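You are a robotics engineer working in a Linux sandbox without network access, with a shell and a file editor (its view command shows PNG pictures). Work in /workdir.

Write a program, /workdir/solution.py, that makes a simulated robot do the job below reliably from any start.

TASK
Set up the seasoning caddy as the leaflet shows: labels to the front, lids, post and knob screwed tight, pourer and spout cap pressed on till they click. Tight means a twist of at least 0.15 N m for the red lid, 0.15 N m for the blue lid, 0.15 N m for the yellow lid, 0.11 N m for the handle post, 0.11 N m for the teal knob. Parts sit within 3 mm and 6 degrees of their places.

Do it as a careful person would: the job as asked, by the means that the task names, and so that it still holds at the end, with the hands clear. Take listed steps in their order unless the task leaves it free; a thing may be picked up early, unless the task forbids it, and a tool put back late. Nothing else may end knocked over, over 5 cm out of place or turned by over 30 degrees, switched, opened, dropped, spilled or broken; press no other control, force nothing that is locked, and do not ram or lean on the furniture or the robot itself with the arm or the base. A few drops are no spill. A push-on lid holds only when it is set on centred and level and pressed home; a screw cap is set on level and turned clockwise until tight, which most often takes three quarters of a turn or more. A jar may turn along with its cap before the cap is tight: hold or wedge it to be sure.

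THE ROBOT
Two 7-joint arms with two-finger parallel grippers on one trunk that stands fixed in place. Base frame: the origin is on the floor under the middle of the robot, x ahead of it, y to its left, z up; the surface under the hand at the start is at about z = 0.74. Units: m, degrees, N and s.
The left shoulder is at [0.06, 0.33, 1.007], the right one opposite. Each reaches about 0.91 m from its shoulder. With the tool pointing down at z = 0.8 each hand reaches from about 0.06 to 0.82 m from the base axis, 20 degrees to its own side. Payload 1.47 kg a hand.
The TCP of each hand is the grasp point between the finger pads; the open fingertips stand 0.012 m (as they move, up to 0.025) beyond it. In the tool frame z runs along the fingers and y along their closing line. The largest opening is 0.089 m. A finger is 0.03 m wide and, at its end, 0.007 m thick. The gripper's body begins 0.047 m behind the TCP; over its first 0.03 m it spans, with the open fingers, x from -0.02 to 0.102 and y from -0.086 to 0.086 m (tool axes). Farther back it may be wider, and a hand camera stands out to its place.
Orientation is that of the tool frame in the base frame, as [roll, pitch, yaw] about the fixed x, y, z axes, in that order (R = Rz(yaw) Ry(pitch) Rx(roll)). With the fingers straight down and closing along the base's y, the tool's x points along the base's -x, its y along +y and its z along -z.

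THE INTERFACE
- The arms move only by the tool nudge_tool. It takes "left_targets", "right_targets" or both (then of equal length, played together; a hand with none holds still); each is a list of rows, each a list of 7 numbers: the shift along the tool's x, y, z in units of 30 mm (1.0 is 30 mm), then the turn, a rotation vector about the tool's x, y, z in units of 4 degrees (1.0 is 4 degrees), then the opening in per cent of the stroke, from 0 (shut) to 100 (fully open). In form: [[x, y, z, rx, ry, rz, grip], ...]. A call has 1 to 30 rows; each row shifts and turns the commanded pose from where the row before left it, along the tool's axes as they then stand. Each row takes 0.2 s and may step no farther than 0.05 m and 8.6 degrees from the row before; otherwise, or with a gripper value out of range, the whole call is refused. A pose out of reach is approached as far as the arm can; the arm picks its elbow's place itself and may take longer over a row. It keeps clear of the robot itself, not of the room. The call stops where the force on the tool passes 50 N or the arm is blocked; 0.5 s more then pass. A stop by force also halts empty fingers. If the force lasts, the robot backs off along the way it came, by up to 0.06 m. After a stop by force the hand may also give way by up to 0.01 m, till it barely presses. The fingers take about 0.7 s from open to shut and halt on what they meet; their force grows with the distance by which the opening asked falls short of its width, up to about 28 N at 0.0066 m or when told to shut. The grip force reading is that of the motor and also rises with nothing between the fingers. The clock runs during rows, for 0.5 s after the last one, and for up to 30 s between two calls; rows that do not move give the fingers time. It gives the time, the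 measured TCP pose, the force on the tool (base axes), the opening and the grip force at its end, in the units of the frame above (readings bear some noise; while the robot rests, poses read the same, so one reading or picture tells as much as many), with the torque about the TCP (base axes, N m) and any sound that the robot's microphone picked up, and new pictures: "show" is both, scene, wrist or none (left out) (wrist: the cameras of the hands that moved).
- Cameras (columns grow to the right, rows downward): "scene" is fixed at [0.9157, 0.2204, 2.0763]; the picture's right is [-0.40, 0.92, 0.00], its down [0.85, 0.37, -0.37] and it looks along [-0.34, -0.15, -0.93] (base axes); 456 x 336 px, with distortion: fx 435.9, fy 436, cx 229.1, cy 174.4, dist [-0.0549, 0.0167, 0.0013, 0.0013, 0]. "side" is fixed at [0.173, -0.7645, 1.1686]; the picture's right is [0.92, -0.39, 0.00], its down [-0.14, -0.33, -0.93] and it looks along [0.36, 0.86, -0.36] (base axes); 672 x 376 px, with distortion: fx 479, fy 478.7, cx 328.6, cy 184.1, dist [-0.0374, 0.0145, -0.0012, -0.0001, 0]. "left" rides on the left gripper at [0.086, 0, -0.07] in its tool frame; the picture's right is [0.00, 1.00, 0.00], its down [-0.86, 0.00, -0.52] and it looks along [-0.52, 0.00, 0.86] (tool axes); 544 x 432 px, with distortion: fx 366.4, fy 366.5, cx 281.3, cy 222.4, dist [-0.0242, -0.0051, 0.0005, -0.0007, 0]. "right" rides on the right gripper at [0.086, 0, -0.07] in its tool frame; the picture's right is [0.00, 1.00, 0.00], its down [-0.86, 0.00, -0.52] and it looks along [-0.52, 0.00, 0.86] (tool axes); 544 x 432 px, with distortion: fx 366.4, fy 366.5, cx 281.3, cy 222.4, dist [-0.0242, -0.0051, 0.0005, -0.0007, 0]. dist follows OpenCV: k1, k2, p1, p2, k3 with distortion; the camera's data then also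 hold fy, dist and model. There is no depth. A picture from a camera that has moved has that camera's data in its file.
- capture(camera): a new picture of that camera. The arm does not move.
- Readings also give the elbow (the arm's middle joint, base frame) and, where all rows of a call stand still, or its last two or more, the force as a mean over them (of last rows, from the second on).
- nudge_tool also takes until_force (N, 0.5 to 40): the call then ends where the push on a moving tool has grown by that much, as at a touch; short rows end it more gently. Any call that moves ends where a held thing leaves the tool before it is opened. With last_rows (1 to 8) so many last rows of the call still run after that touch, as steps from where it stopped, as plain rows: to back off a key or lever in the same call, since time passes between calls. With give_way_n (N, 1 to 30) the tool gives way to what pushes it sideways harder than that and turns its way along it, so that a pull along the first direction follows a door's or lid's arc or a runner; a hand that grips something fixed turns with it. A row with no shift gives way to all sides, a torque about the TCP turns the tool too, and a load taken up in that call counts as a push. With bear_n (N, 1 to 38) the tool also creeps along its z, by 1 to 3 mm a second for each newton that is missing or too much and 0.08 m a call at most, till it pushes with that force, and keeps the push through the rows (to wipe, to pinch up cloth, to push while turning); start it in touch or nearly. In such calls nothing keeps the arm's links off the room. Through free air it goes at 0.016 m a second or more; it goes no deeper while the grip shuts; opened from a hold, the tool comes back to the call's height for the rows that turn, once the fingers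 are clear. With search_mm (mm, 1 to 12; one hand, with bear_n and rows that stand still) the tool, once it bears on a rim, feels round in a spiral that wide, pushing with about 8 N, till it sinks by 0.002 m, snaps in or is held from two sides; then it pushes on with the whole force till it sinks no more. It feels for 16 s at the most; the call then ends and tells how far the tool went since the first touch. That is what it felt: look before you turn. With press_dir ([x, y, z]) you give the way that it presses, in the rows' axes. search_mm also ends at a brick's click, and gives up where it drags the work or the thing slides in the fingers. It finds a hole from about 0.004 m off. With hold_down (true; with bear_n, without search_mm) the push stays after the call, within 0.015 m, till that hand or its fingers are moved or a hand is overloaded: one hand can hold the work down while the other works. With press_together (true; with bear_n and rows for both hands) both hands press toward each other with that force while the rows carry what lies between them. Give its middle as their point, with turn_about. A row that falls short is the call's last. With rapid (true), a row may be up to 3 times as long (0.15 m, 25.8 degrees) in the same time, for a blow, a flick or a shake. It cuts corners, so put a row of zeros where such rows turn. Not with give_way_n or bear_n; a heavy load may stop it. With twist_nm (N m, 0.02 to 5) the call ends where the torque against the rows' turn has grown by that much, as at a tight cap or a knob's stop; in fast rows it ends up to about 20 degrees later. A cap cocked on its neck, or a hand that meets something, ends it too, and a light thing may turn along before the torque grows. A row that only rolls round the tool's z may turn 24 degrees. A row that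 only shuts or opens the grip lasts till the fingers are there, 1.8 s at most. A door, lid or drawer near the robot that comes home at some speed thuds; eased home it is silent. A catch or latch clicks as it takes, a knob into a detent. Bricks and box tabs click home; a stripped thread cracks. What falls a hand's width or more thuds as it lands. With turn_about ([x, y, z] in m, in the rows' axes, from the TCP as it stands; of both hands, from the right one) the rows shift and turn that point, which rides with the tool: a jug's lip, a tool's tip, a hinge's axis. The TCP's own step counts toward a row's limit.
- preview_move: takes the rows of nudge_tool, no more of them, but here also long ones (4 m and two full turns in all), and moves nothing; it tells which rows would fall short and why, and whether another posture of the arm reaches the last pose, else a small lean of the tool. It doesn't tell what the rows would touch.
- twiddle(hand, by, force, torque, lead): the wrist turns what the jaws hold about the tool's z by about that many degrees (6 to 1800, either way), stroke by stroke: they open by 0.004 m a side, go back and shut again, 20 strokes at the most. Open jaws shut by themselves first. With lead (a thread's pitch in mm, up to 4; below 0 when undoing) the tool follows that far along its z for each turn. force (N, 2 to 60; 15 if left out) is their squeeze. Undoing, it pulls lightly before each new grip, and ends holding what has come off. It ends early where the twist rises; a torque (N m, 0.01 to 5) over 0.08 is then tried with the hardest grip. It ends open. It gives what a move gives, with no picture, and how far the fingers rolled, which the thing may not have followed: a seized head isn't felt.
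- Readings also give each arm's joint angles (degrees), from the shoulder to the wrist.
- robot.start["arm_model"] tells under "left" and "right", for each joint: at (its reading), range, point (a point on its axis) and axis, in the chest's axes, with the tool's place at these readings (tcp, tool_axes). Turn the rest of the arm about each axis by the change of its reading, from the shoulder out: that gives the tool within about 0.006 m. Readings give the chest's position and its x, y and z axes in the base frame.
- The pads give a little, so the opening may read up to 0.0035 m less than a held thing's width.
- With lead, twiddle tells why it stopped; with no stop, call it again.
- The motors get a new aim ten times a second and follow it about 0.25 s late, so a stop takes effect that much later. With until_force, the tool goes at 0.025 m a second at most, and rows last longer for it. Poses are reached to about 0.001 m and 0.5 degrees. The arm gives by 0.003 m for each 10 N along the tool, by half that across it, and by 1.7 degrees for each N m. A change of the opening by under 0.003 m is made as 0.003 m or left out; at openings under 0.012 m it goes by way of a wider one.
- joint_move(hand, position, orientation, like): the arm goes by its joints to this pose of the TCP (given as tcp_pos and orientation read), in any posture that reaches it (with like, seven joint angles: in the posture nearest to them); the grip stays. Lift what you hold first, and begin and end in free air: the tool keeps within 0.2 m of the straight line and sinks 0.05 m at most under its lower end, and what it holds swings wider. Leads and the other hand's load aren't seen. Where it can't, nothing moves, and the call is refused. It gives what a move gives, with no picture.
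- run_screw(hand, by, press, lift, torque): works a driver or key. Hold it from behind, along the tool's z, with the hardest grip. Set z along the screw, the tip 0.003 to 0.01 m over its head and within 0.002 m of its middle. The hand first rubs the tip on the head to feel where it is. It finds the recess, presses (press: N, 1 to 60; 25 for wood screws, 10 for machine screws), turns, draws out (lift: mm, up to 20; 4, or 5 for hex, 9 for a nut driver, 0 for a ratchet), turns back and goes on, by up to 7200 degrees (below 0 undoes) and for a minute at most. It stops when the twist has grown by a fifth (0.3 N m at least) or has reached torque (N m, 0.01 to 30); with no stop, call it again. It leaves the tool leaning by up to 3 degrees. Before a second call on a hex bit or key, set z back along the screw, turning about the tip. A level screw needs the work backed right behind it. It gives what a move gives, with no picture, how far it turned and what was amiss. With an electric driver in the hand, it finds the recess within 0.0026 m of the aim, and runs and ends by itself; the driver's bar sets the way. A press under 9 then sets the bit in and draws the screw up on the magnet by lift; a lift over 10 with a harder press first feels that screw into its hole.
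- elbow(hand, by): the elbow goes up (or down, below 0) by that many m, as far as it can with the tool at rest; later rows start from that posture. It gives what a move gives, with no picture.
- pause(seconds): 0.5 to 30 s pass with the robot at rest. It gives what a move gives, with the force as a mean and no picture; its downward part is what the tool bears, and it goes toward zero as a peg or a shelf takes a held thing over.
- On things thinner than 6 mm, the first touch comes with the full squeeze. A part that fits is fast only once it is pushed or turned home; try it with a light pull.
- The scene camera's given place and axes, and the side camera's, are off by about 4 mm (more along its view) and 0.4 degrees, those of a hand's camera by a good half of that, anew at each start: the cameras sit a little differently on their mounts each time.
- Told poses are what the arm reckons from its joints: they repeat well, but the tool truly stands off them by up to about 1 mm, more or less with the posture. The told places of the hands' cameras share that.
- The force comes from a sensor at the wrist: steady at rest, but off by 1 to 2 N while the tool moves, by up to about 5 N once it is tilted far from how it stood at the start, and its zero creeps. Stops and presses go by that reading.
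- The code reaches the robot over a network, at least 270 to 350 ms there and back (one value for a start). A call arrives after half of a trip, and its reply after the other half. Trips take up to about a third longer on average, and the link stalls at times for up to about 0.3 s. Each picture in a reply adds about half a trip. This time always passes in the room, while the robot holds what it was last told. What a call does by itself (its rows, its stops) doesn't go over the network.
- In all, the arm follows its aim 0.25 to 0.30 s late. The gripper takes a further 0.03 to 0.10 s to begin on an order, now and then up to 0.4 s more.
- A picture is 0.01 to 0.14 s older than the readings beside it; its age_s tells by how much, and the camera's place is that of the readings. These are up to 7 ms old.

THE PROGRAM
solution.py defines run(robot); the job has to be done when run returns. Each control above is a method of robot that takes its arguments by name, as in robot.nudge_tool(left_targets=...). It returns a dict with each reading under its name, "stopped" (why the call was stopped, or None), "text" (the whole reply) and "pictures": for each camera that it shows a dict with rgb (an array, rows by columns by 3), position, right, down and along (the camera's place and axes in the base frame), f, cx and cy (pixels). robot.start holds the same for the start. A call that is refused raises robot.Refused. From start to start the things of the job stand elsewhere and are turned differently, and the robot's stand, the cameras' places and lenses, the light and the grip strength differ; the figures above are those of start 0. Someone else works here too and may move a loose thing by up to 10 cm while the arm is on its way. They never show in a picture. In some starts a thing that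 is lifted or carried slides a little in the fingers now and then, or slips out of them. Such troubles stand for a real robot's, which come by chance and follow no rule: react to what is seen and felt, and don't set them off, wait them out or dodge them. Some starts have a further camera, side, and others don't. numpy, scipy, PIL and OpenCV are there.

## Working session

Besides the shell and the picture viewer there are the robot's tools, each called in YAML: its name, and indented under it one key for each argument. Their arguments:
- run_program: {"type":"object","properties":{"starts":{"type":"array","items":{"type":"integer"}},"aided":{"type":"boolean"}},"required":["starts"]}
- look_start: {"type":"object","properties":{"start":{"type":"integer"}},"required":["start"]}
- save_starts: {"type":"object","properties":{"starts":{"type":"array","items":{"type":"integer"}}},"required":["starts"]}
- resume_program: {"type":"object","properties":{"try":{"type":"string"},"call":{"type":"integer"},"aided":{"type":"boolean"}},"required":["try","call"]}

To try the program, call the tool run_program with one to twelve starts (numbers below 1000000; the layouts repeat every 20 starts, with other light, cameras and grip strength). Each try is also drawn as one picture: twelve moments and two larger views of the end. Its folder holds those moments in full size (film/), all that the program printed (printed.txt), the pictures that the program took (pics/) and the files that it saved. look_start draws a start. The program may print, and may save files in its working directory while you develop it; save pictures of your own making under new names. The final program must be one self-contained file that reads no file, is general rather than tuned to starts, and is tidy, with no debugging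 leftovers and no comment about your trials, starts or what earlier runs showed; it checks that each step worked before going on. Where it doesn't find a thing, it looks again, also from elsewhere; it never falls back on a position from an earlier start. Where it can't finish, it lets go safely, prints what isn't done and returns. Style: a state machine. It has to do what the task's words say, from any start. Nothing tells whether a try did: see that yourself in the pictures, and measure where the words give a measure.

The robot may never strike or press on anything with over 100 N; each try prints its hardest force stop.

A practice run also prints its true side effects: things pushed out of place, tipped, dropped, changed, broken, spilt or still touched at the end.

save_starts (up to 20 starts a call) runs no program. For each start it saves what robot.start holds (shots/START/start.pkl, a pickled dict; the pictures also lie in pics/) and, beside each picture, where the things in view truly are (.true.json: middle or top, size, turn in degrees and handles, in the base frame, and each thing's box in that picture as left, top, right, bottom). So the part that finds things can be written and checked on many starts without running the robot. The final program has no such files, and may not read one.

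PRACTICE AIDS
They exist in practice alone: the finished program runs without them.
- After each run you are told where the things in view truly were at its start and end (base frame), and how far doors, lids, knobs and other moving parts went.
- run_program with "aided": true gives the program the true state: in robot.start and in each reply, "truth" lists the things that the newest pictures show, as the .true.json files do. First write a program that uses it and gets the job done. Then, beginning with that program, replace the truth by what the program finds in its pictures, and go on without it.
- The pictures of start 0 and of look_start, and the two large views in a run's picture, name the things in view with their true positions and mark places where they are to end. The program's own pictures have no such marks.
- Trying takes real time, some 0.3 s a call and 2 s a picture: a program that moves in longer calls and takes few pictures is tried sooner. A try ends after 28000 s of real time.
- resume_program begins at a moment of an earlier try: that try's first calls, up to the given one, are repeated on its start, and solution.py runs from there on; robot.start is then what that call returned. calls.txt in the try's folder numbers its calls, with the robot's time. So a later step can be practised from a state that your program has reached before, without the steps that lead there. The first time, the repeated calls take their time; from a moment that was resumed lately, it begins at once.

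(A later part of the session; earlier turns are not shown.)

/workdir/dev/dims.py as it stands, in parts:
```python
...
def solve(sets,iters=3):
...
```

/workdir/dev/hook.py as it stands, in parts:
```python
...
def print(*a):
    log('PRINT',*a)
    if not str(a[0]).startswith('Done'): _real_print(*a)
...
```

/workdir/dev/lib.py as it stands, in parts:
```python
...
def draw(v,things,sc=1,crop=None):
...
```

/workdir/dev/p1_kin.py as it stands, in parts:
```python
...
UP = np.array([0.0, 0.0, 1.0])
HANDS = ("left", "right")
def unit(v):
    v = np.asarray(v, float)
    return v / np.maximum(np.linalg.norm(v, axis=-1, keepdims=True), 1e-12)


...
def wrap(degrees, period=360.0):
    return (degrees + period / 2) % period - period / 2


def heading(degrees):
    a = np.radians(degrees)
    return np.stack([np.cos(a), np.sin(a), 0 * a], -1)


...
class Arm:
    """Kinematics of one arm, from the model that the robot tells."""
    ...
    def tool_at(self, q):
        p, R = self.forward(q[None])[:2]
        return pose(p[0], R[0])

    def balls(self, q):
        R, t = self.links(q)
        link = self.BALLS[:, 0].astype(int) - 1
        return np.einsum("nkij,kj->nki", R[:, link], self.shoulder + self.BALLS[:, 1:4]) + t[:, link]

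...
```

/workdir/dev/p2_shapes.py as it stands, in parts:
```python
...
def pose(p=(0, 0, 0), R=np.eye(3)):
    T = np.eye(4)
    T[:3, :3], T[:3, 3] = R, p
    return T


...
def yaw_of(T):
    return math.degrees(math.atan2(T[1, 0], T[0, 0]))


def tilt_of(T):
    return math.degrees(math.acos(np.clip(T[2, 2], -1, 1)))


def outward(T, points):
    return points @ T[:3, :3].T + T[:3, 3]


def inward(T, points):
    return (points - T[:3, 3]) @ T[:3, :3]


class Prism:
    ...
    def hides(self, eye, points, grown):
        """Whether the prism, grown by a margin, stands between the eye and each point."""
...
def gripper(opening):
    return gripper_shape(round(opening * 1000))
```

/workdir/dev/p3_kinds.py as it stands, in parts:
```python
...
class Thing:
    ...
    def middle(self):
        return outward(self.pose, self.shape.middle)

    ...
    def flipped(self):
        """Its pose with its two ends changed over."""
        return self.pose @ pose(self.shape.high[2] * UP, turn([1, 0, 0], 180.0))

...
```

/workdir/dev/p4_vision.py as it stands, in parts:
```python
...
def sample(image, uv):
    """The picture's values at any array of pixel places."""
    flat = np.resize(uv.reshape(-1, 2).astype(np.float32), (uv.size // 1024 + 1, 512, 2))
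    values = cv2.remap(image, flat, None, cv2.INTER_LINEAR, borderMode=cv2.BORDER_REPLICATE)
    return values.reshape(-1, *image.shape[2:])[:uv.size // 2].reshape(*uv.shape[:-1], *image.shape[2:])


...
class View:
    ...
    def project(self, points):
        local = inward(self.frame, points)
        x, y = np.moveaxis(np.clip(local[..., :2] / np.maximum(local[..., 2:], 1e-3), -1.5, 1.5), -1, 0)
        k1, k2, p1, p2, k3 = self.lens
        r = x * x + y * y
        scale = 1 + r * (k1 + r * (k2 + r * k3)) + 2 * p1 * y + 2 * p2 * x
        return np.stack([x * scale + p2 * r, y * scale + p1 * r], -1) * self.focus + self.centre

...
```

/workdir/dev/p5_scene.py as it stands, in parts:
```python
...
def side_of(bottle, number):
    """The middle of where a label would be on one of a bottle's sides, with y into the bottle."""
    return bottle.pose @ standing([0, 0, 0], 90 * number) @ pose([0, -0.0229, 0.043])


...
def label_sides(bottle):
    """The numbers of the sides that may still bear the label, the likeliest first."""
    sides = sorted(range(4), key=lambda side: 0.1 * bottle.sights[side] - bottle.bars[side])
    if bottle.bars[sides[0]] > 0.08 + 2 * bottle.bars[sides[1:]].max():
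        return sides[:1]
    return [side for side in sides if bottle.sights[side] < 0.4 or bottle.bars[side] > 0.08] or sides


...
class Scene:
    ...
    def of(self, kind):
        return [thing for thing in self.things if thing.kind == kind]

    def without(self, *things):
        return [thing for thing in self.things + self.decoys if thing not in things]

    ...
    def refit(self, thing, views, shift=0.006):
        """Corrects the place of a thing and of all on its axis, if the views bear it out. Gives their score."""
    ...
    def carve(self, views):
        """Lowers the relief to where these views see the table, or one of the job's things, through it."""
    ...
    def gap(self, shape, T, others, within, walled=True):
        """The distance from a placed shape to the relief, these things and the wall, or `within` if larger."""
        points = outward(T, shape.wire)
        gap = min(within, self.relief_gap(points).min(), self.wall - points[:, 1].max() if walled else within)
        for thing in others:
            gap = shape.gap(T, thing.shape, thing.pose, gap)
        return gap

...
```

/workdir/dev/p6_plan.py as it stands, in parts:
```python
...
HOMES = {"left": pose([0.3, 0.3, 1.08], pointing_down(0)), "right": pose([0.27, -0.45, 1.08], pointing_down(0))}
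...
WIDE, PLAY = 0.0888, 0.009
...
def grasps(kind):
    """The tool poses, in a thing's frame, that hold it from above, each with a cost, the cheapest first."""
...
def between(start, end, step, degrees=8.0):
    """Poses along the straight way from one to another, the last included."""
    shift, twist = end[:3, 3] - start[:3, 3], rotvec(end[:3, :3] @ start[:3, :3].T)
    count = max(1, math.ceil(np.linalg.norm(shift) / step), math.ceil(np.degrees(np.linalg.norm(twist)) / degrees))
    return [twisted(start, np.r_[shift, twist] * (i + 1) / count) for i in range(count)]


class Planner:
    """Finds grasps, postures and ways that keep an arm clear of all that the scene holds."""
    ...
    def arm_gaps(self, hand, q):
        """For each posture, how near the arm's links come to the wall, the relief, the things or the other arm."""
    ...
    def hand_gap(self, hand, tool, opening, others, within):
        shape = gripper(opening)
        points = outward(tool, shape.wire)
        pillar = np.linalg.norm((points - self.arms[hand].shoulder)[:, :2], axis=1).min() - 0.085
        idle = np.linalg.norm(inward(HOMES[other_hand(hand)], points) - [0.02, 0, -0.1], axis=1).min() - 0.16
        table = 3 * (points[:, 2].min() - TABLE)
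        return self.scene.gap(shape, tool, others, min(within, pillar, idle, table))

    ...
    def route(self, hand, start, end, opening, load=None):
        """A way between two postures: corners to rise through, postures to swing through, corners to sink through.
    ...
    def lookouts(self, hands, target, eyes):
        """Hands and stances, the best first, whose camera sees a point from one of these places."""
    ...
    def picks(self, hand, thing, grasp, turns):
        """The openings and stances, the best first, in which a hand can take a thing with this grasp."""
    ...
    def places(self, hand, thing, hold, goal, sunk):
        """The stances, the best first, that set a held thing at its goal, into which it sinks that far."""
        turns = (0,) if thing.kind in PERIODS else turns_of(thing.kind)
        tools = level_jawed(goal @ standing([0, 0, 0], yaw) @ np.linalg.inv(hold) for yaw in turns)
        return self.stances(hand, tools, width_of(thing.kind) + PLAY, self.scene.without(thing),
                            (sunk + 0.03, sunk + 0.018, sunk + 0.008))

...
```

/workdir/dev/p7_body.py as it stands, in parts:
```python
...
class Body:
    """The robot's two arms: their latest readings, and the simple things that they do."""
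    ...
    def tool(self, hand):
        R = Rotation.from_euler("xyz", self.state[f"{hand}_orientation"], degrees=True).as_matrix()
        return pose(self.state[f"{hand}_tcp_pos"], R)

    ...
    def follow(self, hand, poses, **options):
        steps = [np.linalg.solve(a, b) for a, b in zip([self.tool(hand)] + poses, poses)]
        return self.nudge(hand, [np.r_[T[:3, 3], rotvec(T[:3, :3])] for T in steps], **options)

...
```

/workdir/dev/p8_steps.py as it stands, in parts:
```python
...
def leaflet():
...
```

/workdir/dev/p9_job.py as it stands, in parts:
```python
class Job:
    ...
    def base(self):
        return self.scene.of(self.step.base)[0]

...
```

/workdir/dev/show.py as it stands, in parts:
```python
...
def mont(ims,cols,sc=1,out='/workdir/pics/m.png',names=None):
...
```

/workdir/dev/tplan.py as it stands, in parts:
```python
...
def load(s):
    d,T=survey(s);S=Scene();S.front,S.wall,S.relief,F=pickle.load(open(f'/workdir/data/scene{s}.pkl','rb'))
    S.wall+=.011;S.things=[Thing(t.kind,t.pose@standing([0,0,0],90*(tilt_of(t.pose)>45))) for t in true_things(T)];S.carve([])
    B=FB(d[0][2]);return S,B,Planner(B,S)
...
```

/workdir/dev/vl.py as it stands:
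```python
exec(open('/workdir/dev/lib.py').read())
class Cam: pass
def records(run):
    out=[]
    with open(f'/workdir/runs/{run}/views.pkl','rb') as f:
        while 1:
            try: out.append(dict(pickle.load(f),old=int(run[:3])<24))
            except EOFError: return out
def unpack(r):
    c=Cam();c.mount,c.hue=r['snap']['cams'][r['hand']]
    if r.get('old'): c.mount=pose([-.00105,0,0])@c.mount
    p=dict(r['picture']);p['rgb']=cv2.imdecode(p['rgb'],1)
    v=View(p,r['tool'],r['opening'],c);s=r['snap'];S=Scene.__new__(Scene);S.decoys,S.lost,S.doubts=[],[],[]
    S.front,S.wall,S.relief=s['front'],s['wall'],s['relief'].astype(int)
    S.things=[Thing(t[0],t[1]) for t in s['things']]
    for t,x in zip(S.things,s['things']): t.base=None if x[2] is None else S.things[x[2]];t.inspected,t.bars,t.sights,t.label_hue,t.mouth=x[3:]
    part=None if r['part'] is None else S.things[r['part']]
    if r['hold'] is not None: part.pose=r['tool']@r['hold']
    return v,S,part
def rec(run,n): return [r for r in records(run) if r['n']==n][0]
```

View /workdir/runs/025_start29/film/08_144s.png

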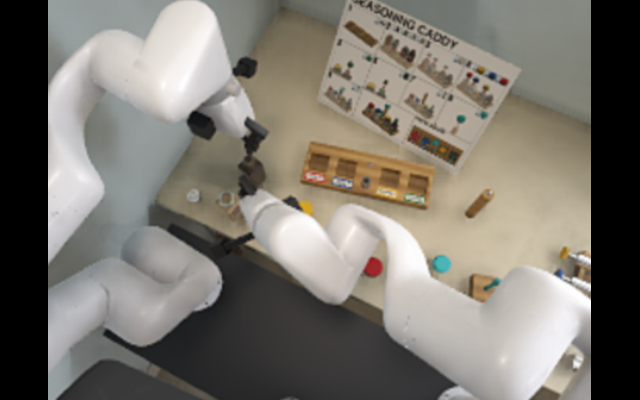

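```bash
cd /workdir; cat dev/tplan.py | head -30; cat > /tmp/a.py <<'E'
exec(open('/workdir/dev/vl.py').read())
R=records('025_start29')
v,S,p=unpack(R[-1]);S.carve([])
st=pickle.load(open('runs/025_start29/start.pkl','rb'))
class Rb: start=st
B=Body(Rb);P=Planner(B,S)
B.state=dict(st)
for h in HANDS:
    B.state[h+'_joint angles']=B.homes[h];B.state[h+'_tcp_pos']=HOMES[h][:3,3];B.state[h+'_orientation']=Rotation.from_matrix(HOMES[h][:3,:3]).as_euler('xyz',degrees=True)
g=S.of('garlic')[0];print(label_sides(g))
for side in label_sides(g):
    frame=side_of(g,side)
    ways = [unit([aside, -out, 1]) for out in (0.65, 0.95) for aside in (0, 0.45, -0.45)]
    eyes = [eye for eye in outward(frame, 0.26 * np.array(ways)) if not any(
            prism.hides(inward(thing.pose, eye), inward(thing.pose, frame[None, :3, 3] - 0.018 * UP), 0.012)[0]
            for thing in S.without(g) for prism in thing.shape.solids)]
    for h,s in P.lookouts(HANDS,frame[:3,3],eyes)[:4]:
        r=P.route(h,B.homes[h],s.q,WIDE)
        print(side,h,'%.1f'%s.cost,s.tool[:3,3],'tilt %.0f'%(180-tilt_of(s.tool)),s.q.round(),r and (len(r[1]),[c[:3,3] for c in r[2]],B.arms[h].tool_at(r[1][-1])[:3,3]), P.arm_gaps(h,s.q[None]),P.hand_gap(h,s.tool,WIDE,[],1))
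E
python3 /tmp/a.py
```

```text
exec(open('/workdir/dev/lib.py').read())
import time
class FB:
    def __init__(s,st):
        s.arms={h:Arm(st,h) for h in HANDS};s.q={h:Body.home_joints(s,h) for h in HANDS};s.homes=dict(s.q)
    def joints(s,h): return s.q[h]
    def is_home(s,h): return True
def load(s):
    d,T=survey(s);S=Scene();S.front,S.wall,S.relief,F=pickle.load(open(f'/workdir/data/scene{s}.pkl','rb'))
    S.wall+=.011;S.things=[Thing(t.kind,t.pose@standing([0,0,0],90*(tilt_of(t.pose)>45))) for t in true_things(T)];S.carve([])
    B=FB(d[0][2]);return S,B,Planner(B,S)
def desc(tr,thing):
    return '%s%.0f%s'%(tr.hand[0],math.degrees(math.acos(min(1,-tr.pick.tool[2,2]))),'/%.0f'%tr.cost if tr.cost>7 else '')
if __name__=='__main__':
  for s in map(int,sys.argv[1:]):
    S,B,P=load(s);o=[];t0=time.time();todo=leaflet()
    while todo:
        st,th=min(((st,t) for st in todo if st.number==todo[0].number for t in S.of(st.kind) if not t.base),key=lambda p:np.linalg.norm(p[1].middle-(S.of(p[0].base)[0].pose@p[0].place)[:3,3]))
        todo.remove(st);goal=S.of(st.base)[0].pose@st.place
        tr=P.transfer(th,goal,st.sunk,bool(st.pitch));txt=''
        if not tr:
            tr=P.relay(th,goal,st.sunk,bool(st.pitch))
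            if tr:
                txt=desc(tr,th)+'>';th.pose=tr.goal;tr=P.transfer(th,goal,st.sunk,bool(st.pitch))
        if tr:
            r=P.route(tr.hand,B.homes[tr.hand],tr.pick.q,tr.opening)
            if txt or not r or len(desc(tr,th))>2: o.append(st.kind[:3]+':'+txt+desc(tr,th)+('' if r else ' NOROUTE'))
        else: o.append(st.kind+':FAIL')
        th.pose=goal;th.base=S.of(st.base)[0]
    print(s,'%.0fs'%(time.time()-t0),' '.join(o),flush=True)
[1, 2, 3]
1 left 0.1 [0.34 0.39 0.93] tilt 25 [-14. -13.   3. 135.  -1.  83.  69.] (1, [array([0.34, 0.39, 0.97]), array([0.34, 0.39, 0.93])], array([0.34, 0.39, 0.97])) [0.06] 0.04315578564356892
1 left 0.5 [0.28 0.41 0.95] tilt 11 [-37. -41.  11. 153.  13.  78.  54.] (1, [array([0.28, 0.41, 0.97]), array([0.28, 0.41, 0.95])], array([0.33, 0.3 , 0.97])) [0.05] 0.014324148104112311
1 left 0.8 [0.31 0.4  0.94] tilt 16 [-44. -31.  20. 146.  14.  79.  12.] (1, [array([0.31, 0.4 , 0.97]), array([0.31, 0.4 , 0.94])], array([0.31, 0.4 , 0.97])) [0.04] 0.03795120365745841
1 left 0.5 [0.37 0.39 0.91] tilt 41 [  1.   9. -11. 117.  -0.  95. 108.] (1, [array([0.37, 0.39, 0.97]), array([0.37, 0.39, 0.91])], array([0.37, 0.39, 0.97])) [0.04] 0.03975440234501959
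2 right 4.6 [0.18 0.27 0.93] tilt 33 [ 44.  18.  37. 116. -51.  25. -30.] (2, [array([0.18, 0.27, 0.93]), array([0.18, 0.27, 0.93])], array([0.24, 0.17, 0.93])) [0.02] 0.016573046149942844
2 right 5.1 [0.1  0.28 0.86] tilt 66 [125.  35. -26. 108. -74.  51. 105.] None [0.02] 0.15201741550846556
3 left 0.2 [0.27 0.26 0.94] tilt 17 [  20.  -39.    7.  153.   -6.   80. -102.] (1, [array([0.27, 0.26, 0.97]), array([0.27, 0.26, 0.94])], array([0.27, 0.26, 0.97])) [0.07] 0.05914886638548224
3 left 0.2 [0.29 0.23 0.93] tilt 33 [  28.  -16.    7.  140.  -11.   86. -129.] (1, [array([0.29, 0.23, 0.97]), array([0.29, 0.23, 0.93])], array([0.29, 0.23, 0.97])) [0.11] 0.10697099897831909
3 left 0.4 [0.23 0.22 0.92] tilt 34 [  41.  -33.   15.  155.  -15.   82. -108.] (1, [array([0.23, 0.22, 0.97]), array([0.23, 0.22, 0.92])], array([0.23, 0.22, 0.97])) [0.06] 0.05905339892725396
3 left 0.9 [0.23 0.25 0.94] tilt 24 [  25.  -53.   23.  161.   -4.   80. -132.] (1, [array([0.23, 0.25, 0.97]), array([0.23, 0.25, 0.94])], array([0.23, 0.25, 0.97])) [0.05] 0.031915209457871685
```

```bash
cd /workdir
cat dev/show.py; cat > /tmp/a.py <<'E'
exec(open('/workdir/dev/vl.py').read())
ims=[]
for d in sorted(glob.glob('runs/02[45]_*')):
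    run=d[5:]
    for r in records(run):
        if r['part'] is not None and r['snap']['things'][r['part']][0]=='spoon' and r['state'] in('grasp','seat'):
            v,S,p=unpack(r);t=[x for x in r['truth'] if x['kind']=='spoon']
            print(run,r['n'],r['state'],r['hand'],'cam side %.0f'%wrap(yaw_of(v.tool)-yaw_of(p.pose)),'op %.4f'%v.opening,t and ((p.middle-t[0]['centre'])*1e3,t[0]['tilt'],round(wrap(yaw_of(p.pose)-t[0]['yaw']),1)))
            if r['state']=='seat' and len(ims)<12:
                im=np.clip(v.image,0,255).astype(np.uint8)[110:400,180:380].copy();cv2.putText(im,run[9:],(2,14),0,.5,(255,0,255));ims.append(im)
mont(ims,6)
E
python3 /tmp/a.py
```

```text
import cv2,numpy as np
def mont(ims,cols,sc=1,out='/workdir/pics/m.png',names=None):
    ims=[cv2.resize(np.ascontiguousarray(i[:,:,::-1]) if i.ndim==3 else cv2.cvtColor(i,cv2.COLOR_GRAY2BGR),None,fx=sc,fy=sc,interpolation=cv2.INTER_CUBIC if sc>1 else cv2.INTER_AREA) for i in ims]
    if names is not None:
        for i,n in zip(ims,names): cv2.putText(i,str(n),(3,14),0,.5,(0,255,255),1)
    H=max(i.shape[0] for i in ims);W=max(i.shape[1] for i in ims)
    ims=[cv2.copyMakeBorder(i,0,H-i.shape[0],0,W-i.shape[1],0) for i in ims]
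    while len(ims)%cols: ims.append(ims[0]*0)
    cv2.imwrite(out,np.vstack([np.hstack(ims[r:r+cols]) for r in range(0,len(ims),cols)]))
024_start0 472 grasp right cam side 90 op 0.0276 (array([-0.54,  0.23, -0.2 ]), 0, 0.6)
024_start0 478 seat right cam side 90 op 0.0276 (array([-0.66, -0.67, -0.  ]), 0, 0.2)
024_start3 497 grasp right cam side 90 op 0.0277 (array([-0.57,  0.28, -0.2 ]), 0, 0.1)
024_start3 502 seat right cam side 90 op 0.0277 (array([-0.89, -0.02, -0.2 ]), 0, -0.5)
024_start3 526 grasp left cam side 90 op 0.0277 (array([-0.68, -0.45, -0.2 ]), 0, -3.7)
024_start3 531 seat left cam side 90 op 0.0277 (array([-0.88, -0.17, -0.2 ]), 0, -4.5)
024_start3 550 grasp left cam side 90 op 0.0277 (array([-0.52,  0.07, -0.2 ]), 0, 0.1)
024_start3 555 seat left cam side 90 op 0.0277 (array([-0.4 , -1.12,  0.3 ]), 0, -0.3)
024_start4 514 grasp left cam side 90 op 0.0276 (array([-0.46, -0.21, -0.2 ]), 0, 0.2)
024_start4 519 seat left cam side 90 op 0.0276 (array([ 0.31, -0.39,  0.4 ]), 0, -0.3)
024_start5 475 grasp right cam side 90 op 0.0275 (array([-0.05,  0.1 , -0.2 ]), 0, -0.3)
024_start5 481 seat right cam side 90 op 0.0275 (array([-0.32,  0.01,  0.11]), 0, -0.2)
025_start22 552 grasp right cam side 90 op 0.0275 (array([-0.2 ,  0.43, -0.2 ]), 0, 0.6)
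025_start22 558 seat right cam side 90 op 0.0275 (array([-0.51,  0.11,  0.3 ]), 0, -0.2)
025_start26 570 grasp right cam side 90 op 0.0275 (array([-0.62, -0.5 , -0.2 ]), 0, 0.3)
025_start26 575 seat right cam side 90 op 0.0275 (array([-0.35, -0.43, -0.2 ]), 0, 0.1)
025_start30 486 grasp right cam side 90 op 0.0275 (array([ 0.01, -1.01, -0.2 ]), 0, 0.3)
025_start30 491 seat right cam side 90 op 0.0275 (array([-0.62,  0.18, -0.1 ]), 0, -0.3)
025_start30 495 seat right cam side 90 op 0.0275 (array([ 9.36, -1.57, -4.21]), 8, -0.4)
025_start31 464 grasp right cam side 90 op 0.0276 (array([-0.28,  0.08, -0.2 ]), 0, -0.8)
025_start31 470 seat right cam side 90 op 0.0276 (array([0.26, 0.1 , 0.01]), 0, 0.1)
025_start33 470 grasp right cam side 90 op 0.0275 (array([ 0.2 ,  0.01, -0.2 ]), 0, -0.4)
025_start33 475 seat right cam side 90 op 0.0275 (array([-0.61,  0.56, -0.09]), 0, 0.1)
025_start34 483 grasp right cam side 90 op 0.0276 (array([-0.36, -0.63, -0.2 ]), 0, -0.2)
025_start34 489 seat right cam side 90 op 0.0276 (array([-0.83, -1.93, -0.21]), 3, -1.6)
025_start34 498 seat right cam side 90 op 0.0272 (array([  3.8 ,  -7.03, -10.09]), 11, -5.8)
025_start34 507 seat right cam side 90 op 0.0272 (array([ 4.05, -7.97, -9.6 ]), 11, -6.3)
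025_start35 505 grasp right cam side 90 op 0.0276 (array([ 0.17,  1.11, -0.2 ]), 0, -0.1)
025_start35 510 seat right cam side 90 op 0.0276 (array([-0.51,  0.82, -0.2 ]), 0, 0.4)
025_start36 448 grasp right cam side 90 op 0.0276 (array([ 0.28,  0.46, -0.2 ]), 0, 0.2)
025_start36 453 seat right cam side 90 op 0.0276 (array([-0.37, -0.06,  0.5 ]), 0, -0.2)
025_start38 709 grasp right cam side 90 op 0.0275 (array([-0.32,  0.25, -0.2 ]), 0, -0.4)
025_start38 714 seat right cam side 90 op 0.0275 (array([ 0.54, -0.77, -0.4 ]), 0, 0.2)
```

View /workdir/pics/m.png

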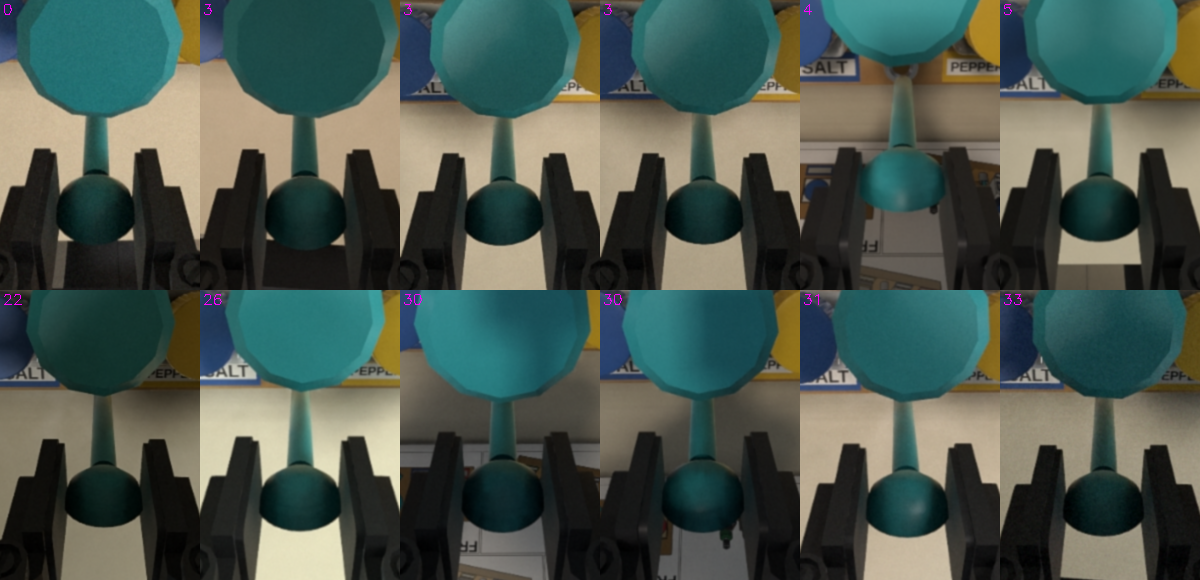

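```bash
cd /workdir; cat > /tmp/a.py <<'E'
exec(open('/workdir/dev/tplan.py').read().split("if __name__")[0])
for s in range(20):
    S,B,P=load(s);todo=leaflet()
    for st in todo[:-1]:
        th=[t for t in S.of(st.kind) if not t.base][0];th.base=S.of(st.base)[0];th.pose=th.base.pose@st.place
    st=todo[-1];th=S.of('spoon')[0];goal=S.of('caddy')[0].pose@st.place;o=[]
    for yaw in (90,270):
        best=[]
        for (cost,grasp),hand in itertools.product(grasps('spoon')[:15],HANDS):
            for opening,pick in P.picks(hand,th,grasp,[yaw])[:1]:
                hold=np.linalg.solve(pick.tool,th.pose)
                for place in P.places(hand,th,hold,goal,st.sunk)[:1]:
                    best.append((round(cost+pick.cost+place.cost,1),hand[0],round(180-tilt_of(pick.tool)),round(pick.cost,1),round(place.cost,1)))
        o.append(str(tuple(x if isinstance(x,str) else float(x) for x in min(best))) if best else None)
    print(s,'caddy yaw %.0f spoon %.0f'%(yaw_of(goal),yaw_of(th.pose)),th.middle[:2],*o,flush=True)
E
export OMP_NUM_THREADS=1 OPENBLAS_NUM_THREADS=1; time python3 /tmp/a.py
```

```text
0 caddy yaw -91 spoon -115 [ 0.52 -0.39] (1.1, 'r', 10.0, 0.1, 0.2) (1.3, 'r', 10.0, 0.2, 0.2)
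1 caddy yaw 93 spoon -71 [ 0.32 -0.32] (2.9, 'r', 0.0, 0.6, 2.3) (3.2, 'r', 0.0, 0.9, 2.3)
2 caddy yaw -91 spoon -95 [ 0.48 -0.31] (1.1, 'r', 10.0, 0.1, 0.2) (2.0, 'r', 10.0, 1.0, 0.2)
3 caddy yaw -83 spoon -83 [ 0.3 -0.3] (3.2, 'r', 0.0, 0.8, 2.4) (4.2, 'r', 0.0, 1.8, 2.4)
4 caddy yaw 91 spoon -115 [ 0.5  -0.27] (6.6, 'l', 10.0, 3.1, 0.5) (7.8, 'l', 10.0, 3.1, 1.6)
5 caddy yaw -90 spoon -82 [ 0.49 -0.26] (2.3, 'r', 10.0, 0.1, 1.4) (3.5, 'r', 10.0, 1.3, 1.4)
6 caddy yaw -87 spoon -76 [ 0.56 -0.35] (1.5, 'r', 10.0, 0.1, 0.6) (1.8, 'r', 10.0, 0.3, 0.6)
7 caddy yaw -100 spoon -77 [ 0.36 -0.3 ] (1.7, 'r', 10.0, 0.7, 0.2) (2.1, 'r', 10.0, 1.1, 0.2)
8 caddy yaw -98 spoon -120 [ 0.32 -0.31] (3.2, 'r', 0.0, 0.5, 2.8) (3.2, 'r', 0.0, 0.5, 2.8)
9 caddy yaw -78 spoon -75 [ 0.34 -0.28] (2.8, 'r', 0.0, 0.3, 2.6) (3.4, 'r', 10.0, 1.7, 0.9)
10 caddy yaw 81 spoon -111 [ 0.29 -0.3 ] (3.8, 'r', 0.0, 1.2, 2.6) (3.8, 'r', 0.0, 1.2, 2.6)
11 caddy yaw -104 spoon -74 [ 0.36 -0.34] (2.0, 'r', 10.0, 0.6, 0.5) (2.1, 'r', 10.0, 0.7, 0.5)
12 caddy yaw -82 spoon -85 [ 0.41 -0.28] (1.4, 'r', 10.0, 0.1, 0.5) (2.2, 'r', 10.0, 0.9, 0.5)
13 caddy yaw -84 spoon -123 [ 0.36 -0.3 ] (2.3, 'r', 10.0, 0.5, 1.0) (2.3, 'r', 10.0, 0.5, 1.0)
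14 caddy yaw -103 spoon -73 [ 0.37 -0.31] (1.8, 'r', 10.0, 0.5, 0.5) (2.1, 'r', 10.0, 0.7, 0.5)
15 caddy yaw -94 spoon -72 [ 0.46 -0.34] (1.6, 'r', 10.0, 0.1, 0.7) (1.7, 'r', 10.0, 0.1, 0.7)
16 caddy yaw 80 spoon -129 [ 0.39 -0.35] (1.2, 'r', 10.0, 0.2, 0.2) (1.2, 'r', 10.0, 0.2, 0.2)
17 caddy yaw -80 spoon -128 [ 0.44 -0.36] (1.1, 'r', 10.0, 0.1, 0.2) (1.2, 'r', 10.0, 0.1, 0.3)
18 caddy yaw -71 spoon -98 [ 0.36 -0.25] (2.9, 'r', 10.0, 0.5, 1.5) (2.9, 'r', 10.0, 0.5, 1.5)
19 caddy yaw 89 spoon -67 [ 0.39 -0.3 ] (2.0, 'r', 10.0, 0.3, 0.9) (2.1, 'r', 10.0, 0.3, 0.9)
real	0m13.648s
user	0m13.219s
sys	0m0.180s
```

```bash
cd /workdir; cat > /tmp/a.py <<'E'
exec(open('/workdir/dev/vl.py').read())
ims=[];names=[]
for d in sorted(glob.glob('runs/02[45]_*')):
    run=d[5:];R=records(run)
    for i,r in enumerate(R):
        if r['part'] is not None and r['snap']['things'][r['part']][0]=='cap' and r['state']=='inspect' and R[i+1]['state']!='inspect':
            v,S,p=unpack(r);t=[x for x in r['truth'] if x['kind']=='cap']
            _,_,p2=unpack(R[i+1]);p.pose=p2.pose
            if not p.lies: continue
            sees_top = inward(p.pose, v.eye)[2] > 0
            ring, end = heading(np.arange(0.0, 360.0, 15.0)), p.shape.high[2] * sees_top * UP
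            vals=[np.median(sample(v.image, v.project(outward(p.pose, rr * ring + end)))) for rr in (.002,.0063)]
            print(run,r['n'],'sees_top',sees_top,np.round(vals),'eye',inward(p.pose,v.eye),t and ((p.middle-t[0]['centre'])*1e3,t[0]['yaw'],round(math.degrees(math.atan2(*p.pose[[1,0],2])))))
            im=draw(v,[],3,(p,240)).astype(np.float32);im=np.uint8(255*(im/255)**.6);ims.append(im);names.append(run[9:]+' '+str(r['n']))
            im=draw(v,[p],3,(p,240)).astype(np.float32);im=np.uint8(255*(im/255)**.6);ims.append(im);names.append('')
mont(ims,6,names=names)
E
python3 /tmp/a.py
```

```text
024_start1 472 sees_top True [ 7. 13.] eye [-0.    0.14  0.15] (array([ 1.  , -0.8 , -2.34]), -104.0, 139)
024_start12 417 sees_top True [48. 67.] eye [ 0.01 -0.14  0.15] (array([ 4.7 ,  2.52, -0.26]), -72.0, 56)
024_start12 435 sees_top True [78. 72.] eye [ 0.   -0.1   0.12] (array([ 5.39,  4.26, -0.26]), -144.0, 32)
024_start12 452 sees_top True [25. 33.] eye [-0.   -0.1   0.12] (array([ 1.75, -1.2 , -0.26]), -144.0, 34)
024_start12 470 sees_top True [21. 27.] eye [-0.01 -0.14  0.15] (array([-1.4 ,  2.61, -0.26]), -144.0, 32)
024_start12 489 sees_top True [27. 30.] eye [-0.   -0.14  0.15] (array([-1.55,  3.29, -0.26]), -144.0, 34)
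024_start12 506 sees_top True [ 85. 109.] eye [-0.03 -0.14  0.14] (array([ 5.62,  1.37, -0.26]), -143.0, 23)
024_start12 523 sees_top True [32. 37.] eye [ 0.   -0.1   0.12] (array([ 0.72,  1.45, -0.26]), -143.0, 37)
025_start22 395 sees_top True [11. 16.] eye [ 0.   -0.14  0.15] (array([-1.1 ,  1.01, -0.26]), 10.0, 10)
025_start31 357 sees_top True [19. 28.] eye [ 0.   -0.14  0.15] (array([-0.21, -0.13, -0.26]), 83.0, 83)
025_start34 363 sees_top False [ 5. 25.] eye [-0.    0.14 -0.13] (array([-0.92,  1.8 , -0.34]), 145.0, 145)
025_start37 482 sees_top True [14. 18.] eye [-0.    0.14  0.15] (array([-0.25, -2.08, -0.34]), 107.0, -73)
025_start37 536 sees_top False [ 3. 13.] eye [ 0.    0.14 -0.13] (array([-0.18, -0.49, -0.34]), -163.0, 108)
025_start38 504 sees_top True [20. 29.] eye [-0.    0.14  0.14] (array([ 2.03,  0.  , -0.34]), 178.0, -2)
025_start38 560 sees_top False [ 5. 25.] eye [ 0.    0.14 -0.13] (array([-0.47,  0.22, -0.34]), 89.0, 179)
```

View /workdir/pics/m.png

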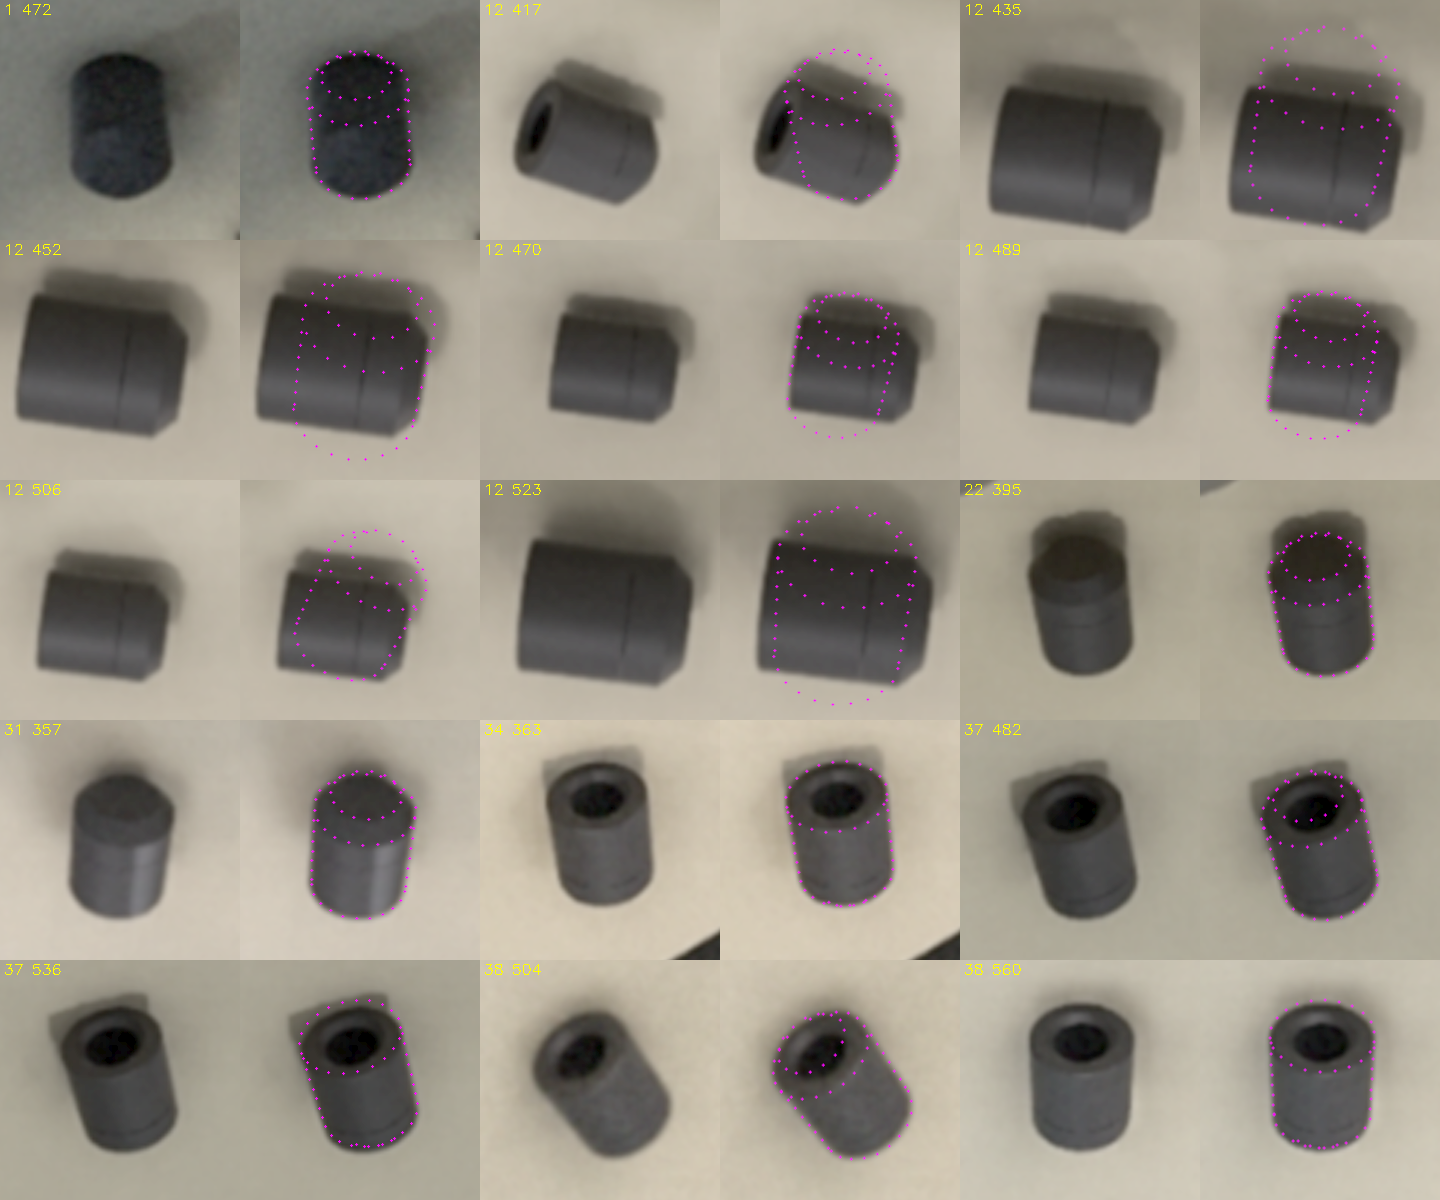

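```bash
cd /workdir; cat > /tmp/b.py <<'E'
exec(open('/workdir/dev/vl.py').read())
for run,n in [('025_start22',395),('025_start31',357),('025_start34',363),('025_start37',482),('025_start37',536),('025_start38',504),('025_start38',560)]:
    R=records(run);i=[r['n'] for r in R].index(n);v,S,p=unpack(R[i]);p.pose=unpack(R[i+1])[2].pose;o=[]
    for flip in (0,1):
        if flip: p.pose=p.flipped();S.refit(p,[v])
        sees_top = inward(p.pose, v.eye)[2] > 0
        ring = heading(np.arange(0.0, 360.0, 15.0))
        ends=(p.shape.high[2]*sees_top+np.linspace(-.004,.004,9))[:,None,None]*UP
        b,r=(sample(v.image,v.project(outward(p.pose,rr*ring+ends))).mean(axis=-1)+2 for rr in (.002,.0063))
        o.append((np.median(b,axis=1)/np.percentile(r,25,axis=1)).min())
    print(run,n,np.round(o,2))
R=records('025_start29')
v,S,p=unpack(R[-1]);S.carve([])
st=pickle.load(open('runs/025_start29/start.pkl','rb'))
class Rb: start=st
B=Body(Rb);P=Planner(B,S);A=B.arms['right']
q0=np.array([44.,18,37,116,-51,25,-30]);T=A.tool_at(q0);T1=pose(T[:3,3]+[.041,-.062,0],T[:3,:3]);q1=A.follow(q0,between(T,T1,.01))[-1]
for q in (q0,q1):
    tool=A.tool_at(q);pts=outward(tool,gripper(WIDE).wire);balls=A.balls(q[None])[0];idle=B.arms['left'].balls(B.homes['left'][None])[0];r=Arm.BALLS[:,4]
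    print(q.round(),'idlehand',np.linalg.norm(inward(HOMES['left'],pts)-[.02,0,-.1],axis=1).min()-.16,'hand-hand',gripper(WIDE).gap(tool,gripper(WIDE),HOMES['left'],1),
     'hand-other pillar',np.linalg.norm((pts-B.arms['left'].shoulder)[:,:2],axis=1).min()-.085,'hand-idle balls',(np.linalg.norm(pts[:,None]-idle,axis=-1)-r).min(),'balls',(np.linalg.norm(balls[:,None]-idle,axis=-1)-r-r[:,None]).min(), 'minx',pts[:,0].min(),balls[-4:,0])
E
python3 /tmp/b.py
```

```text
025_start22 395 [0.77 0.82]
025_start31 357 [0.8  0.78]
025_start34 363 [0.21 0.25]
025_start37 482 [0.17 0.17]
025_start37 536 [0.18 0.18]
025_start38 504 [0.22 0.22]
025_start38 560 [0.21 0.23]
[ 44.  18.  37. 116. -51.  25. -30.] idlehand 0.013958778579181735 hand-hand 0.08461798239285183 hand-other pillar -0.06225544224368235 hand-idle balls -0.04919526916244264 balls 0.05184308707392208 minx 0.04981627060975399 [0.11 0.16 0.11 0.13]
[ 33.   8.  40. 129. -41.  16. -42.] idlehand 0.007551414456751587 hand-hand 0.04497914836820323 hand-other pillar 0.011512944076740736 hand-idle balls 0.005870319989134169 balls 0.11442715532844142 minx 0.09087032830761191 [0.13 0.19 0.15 0.17]
```

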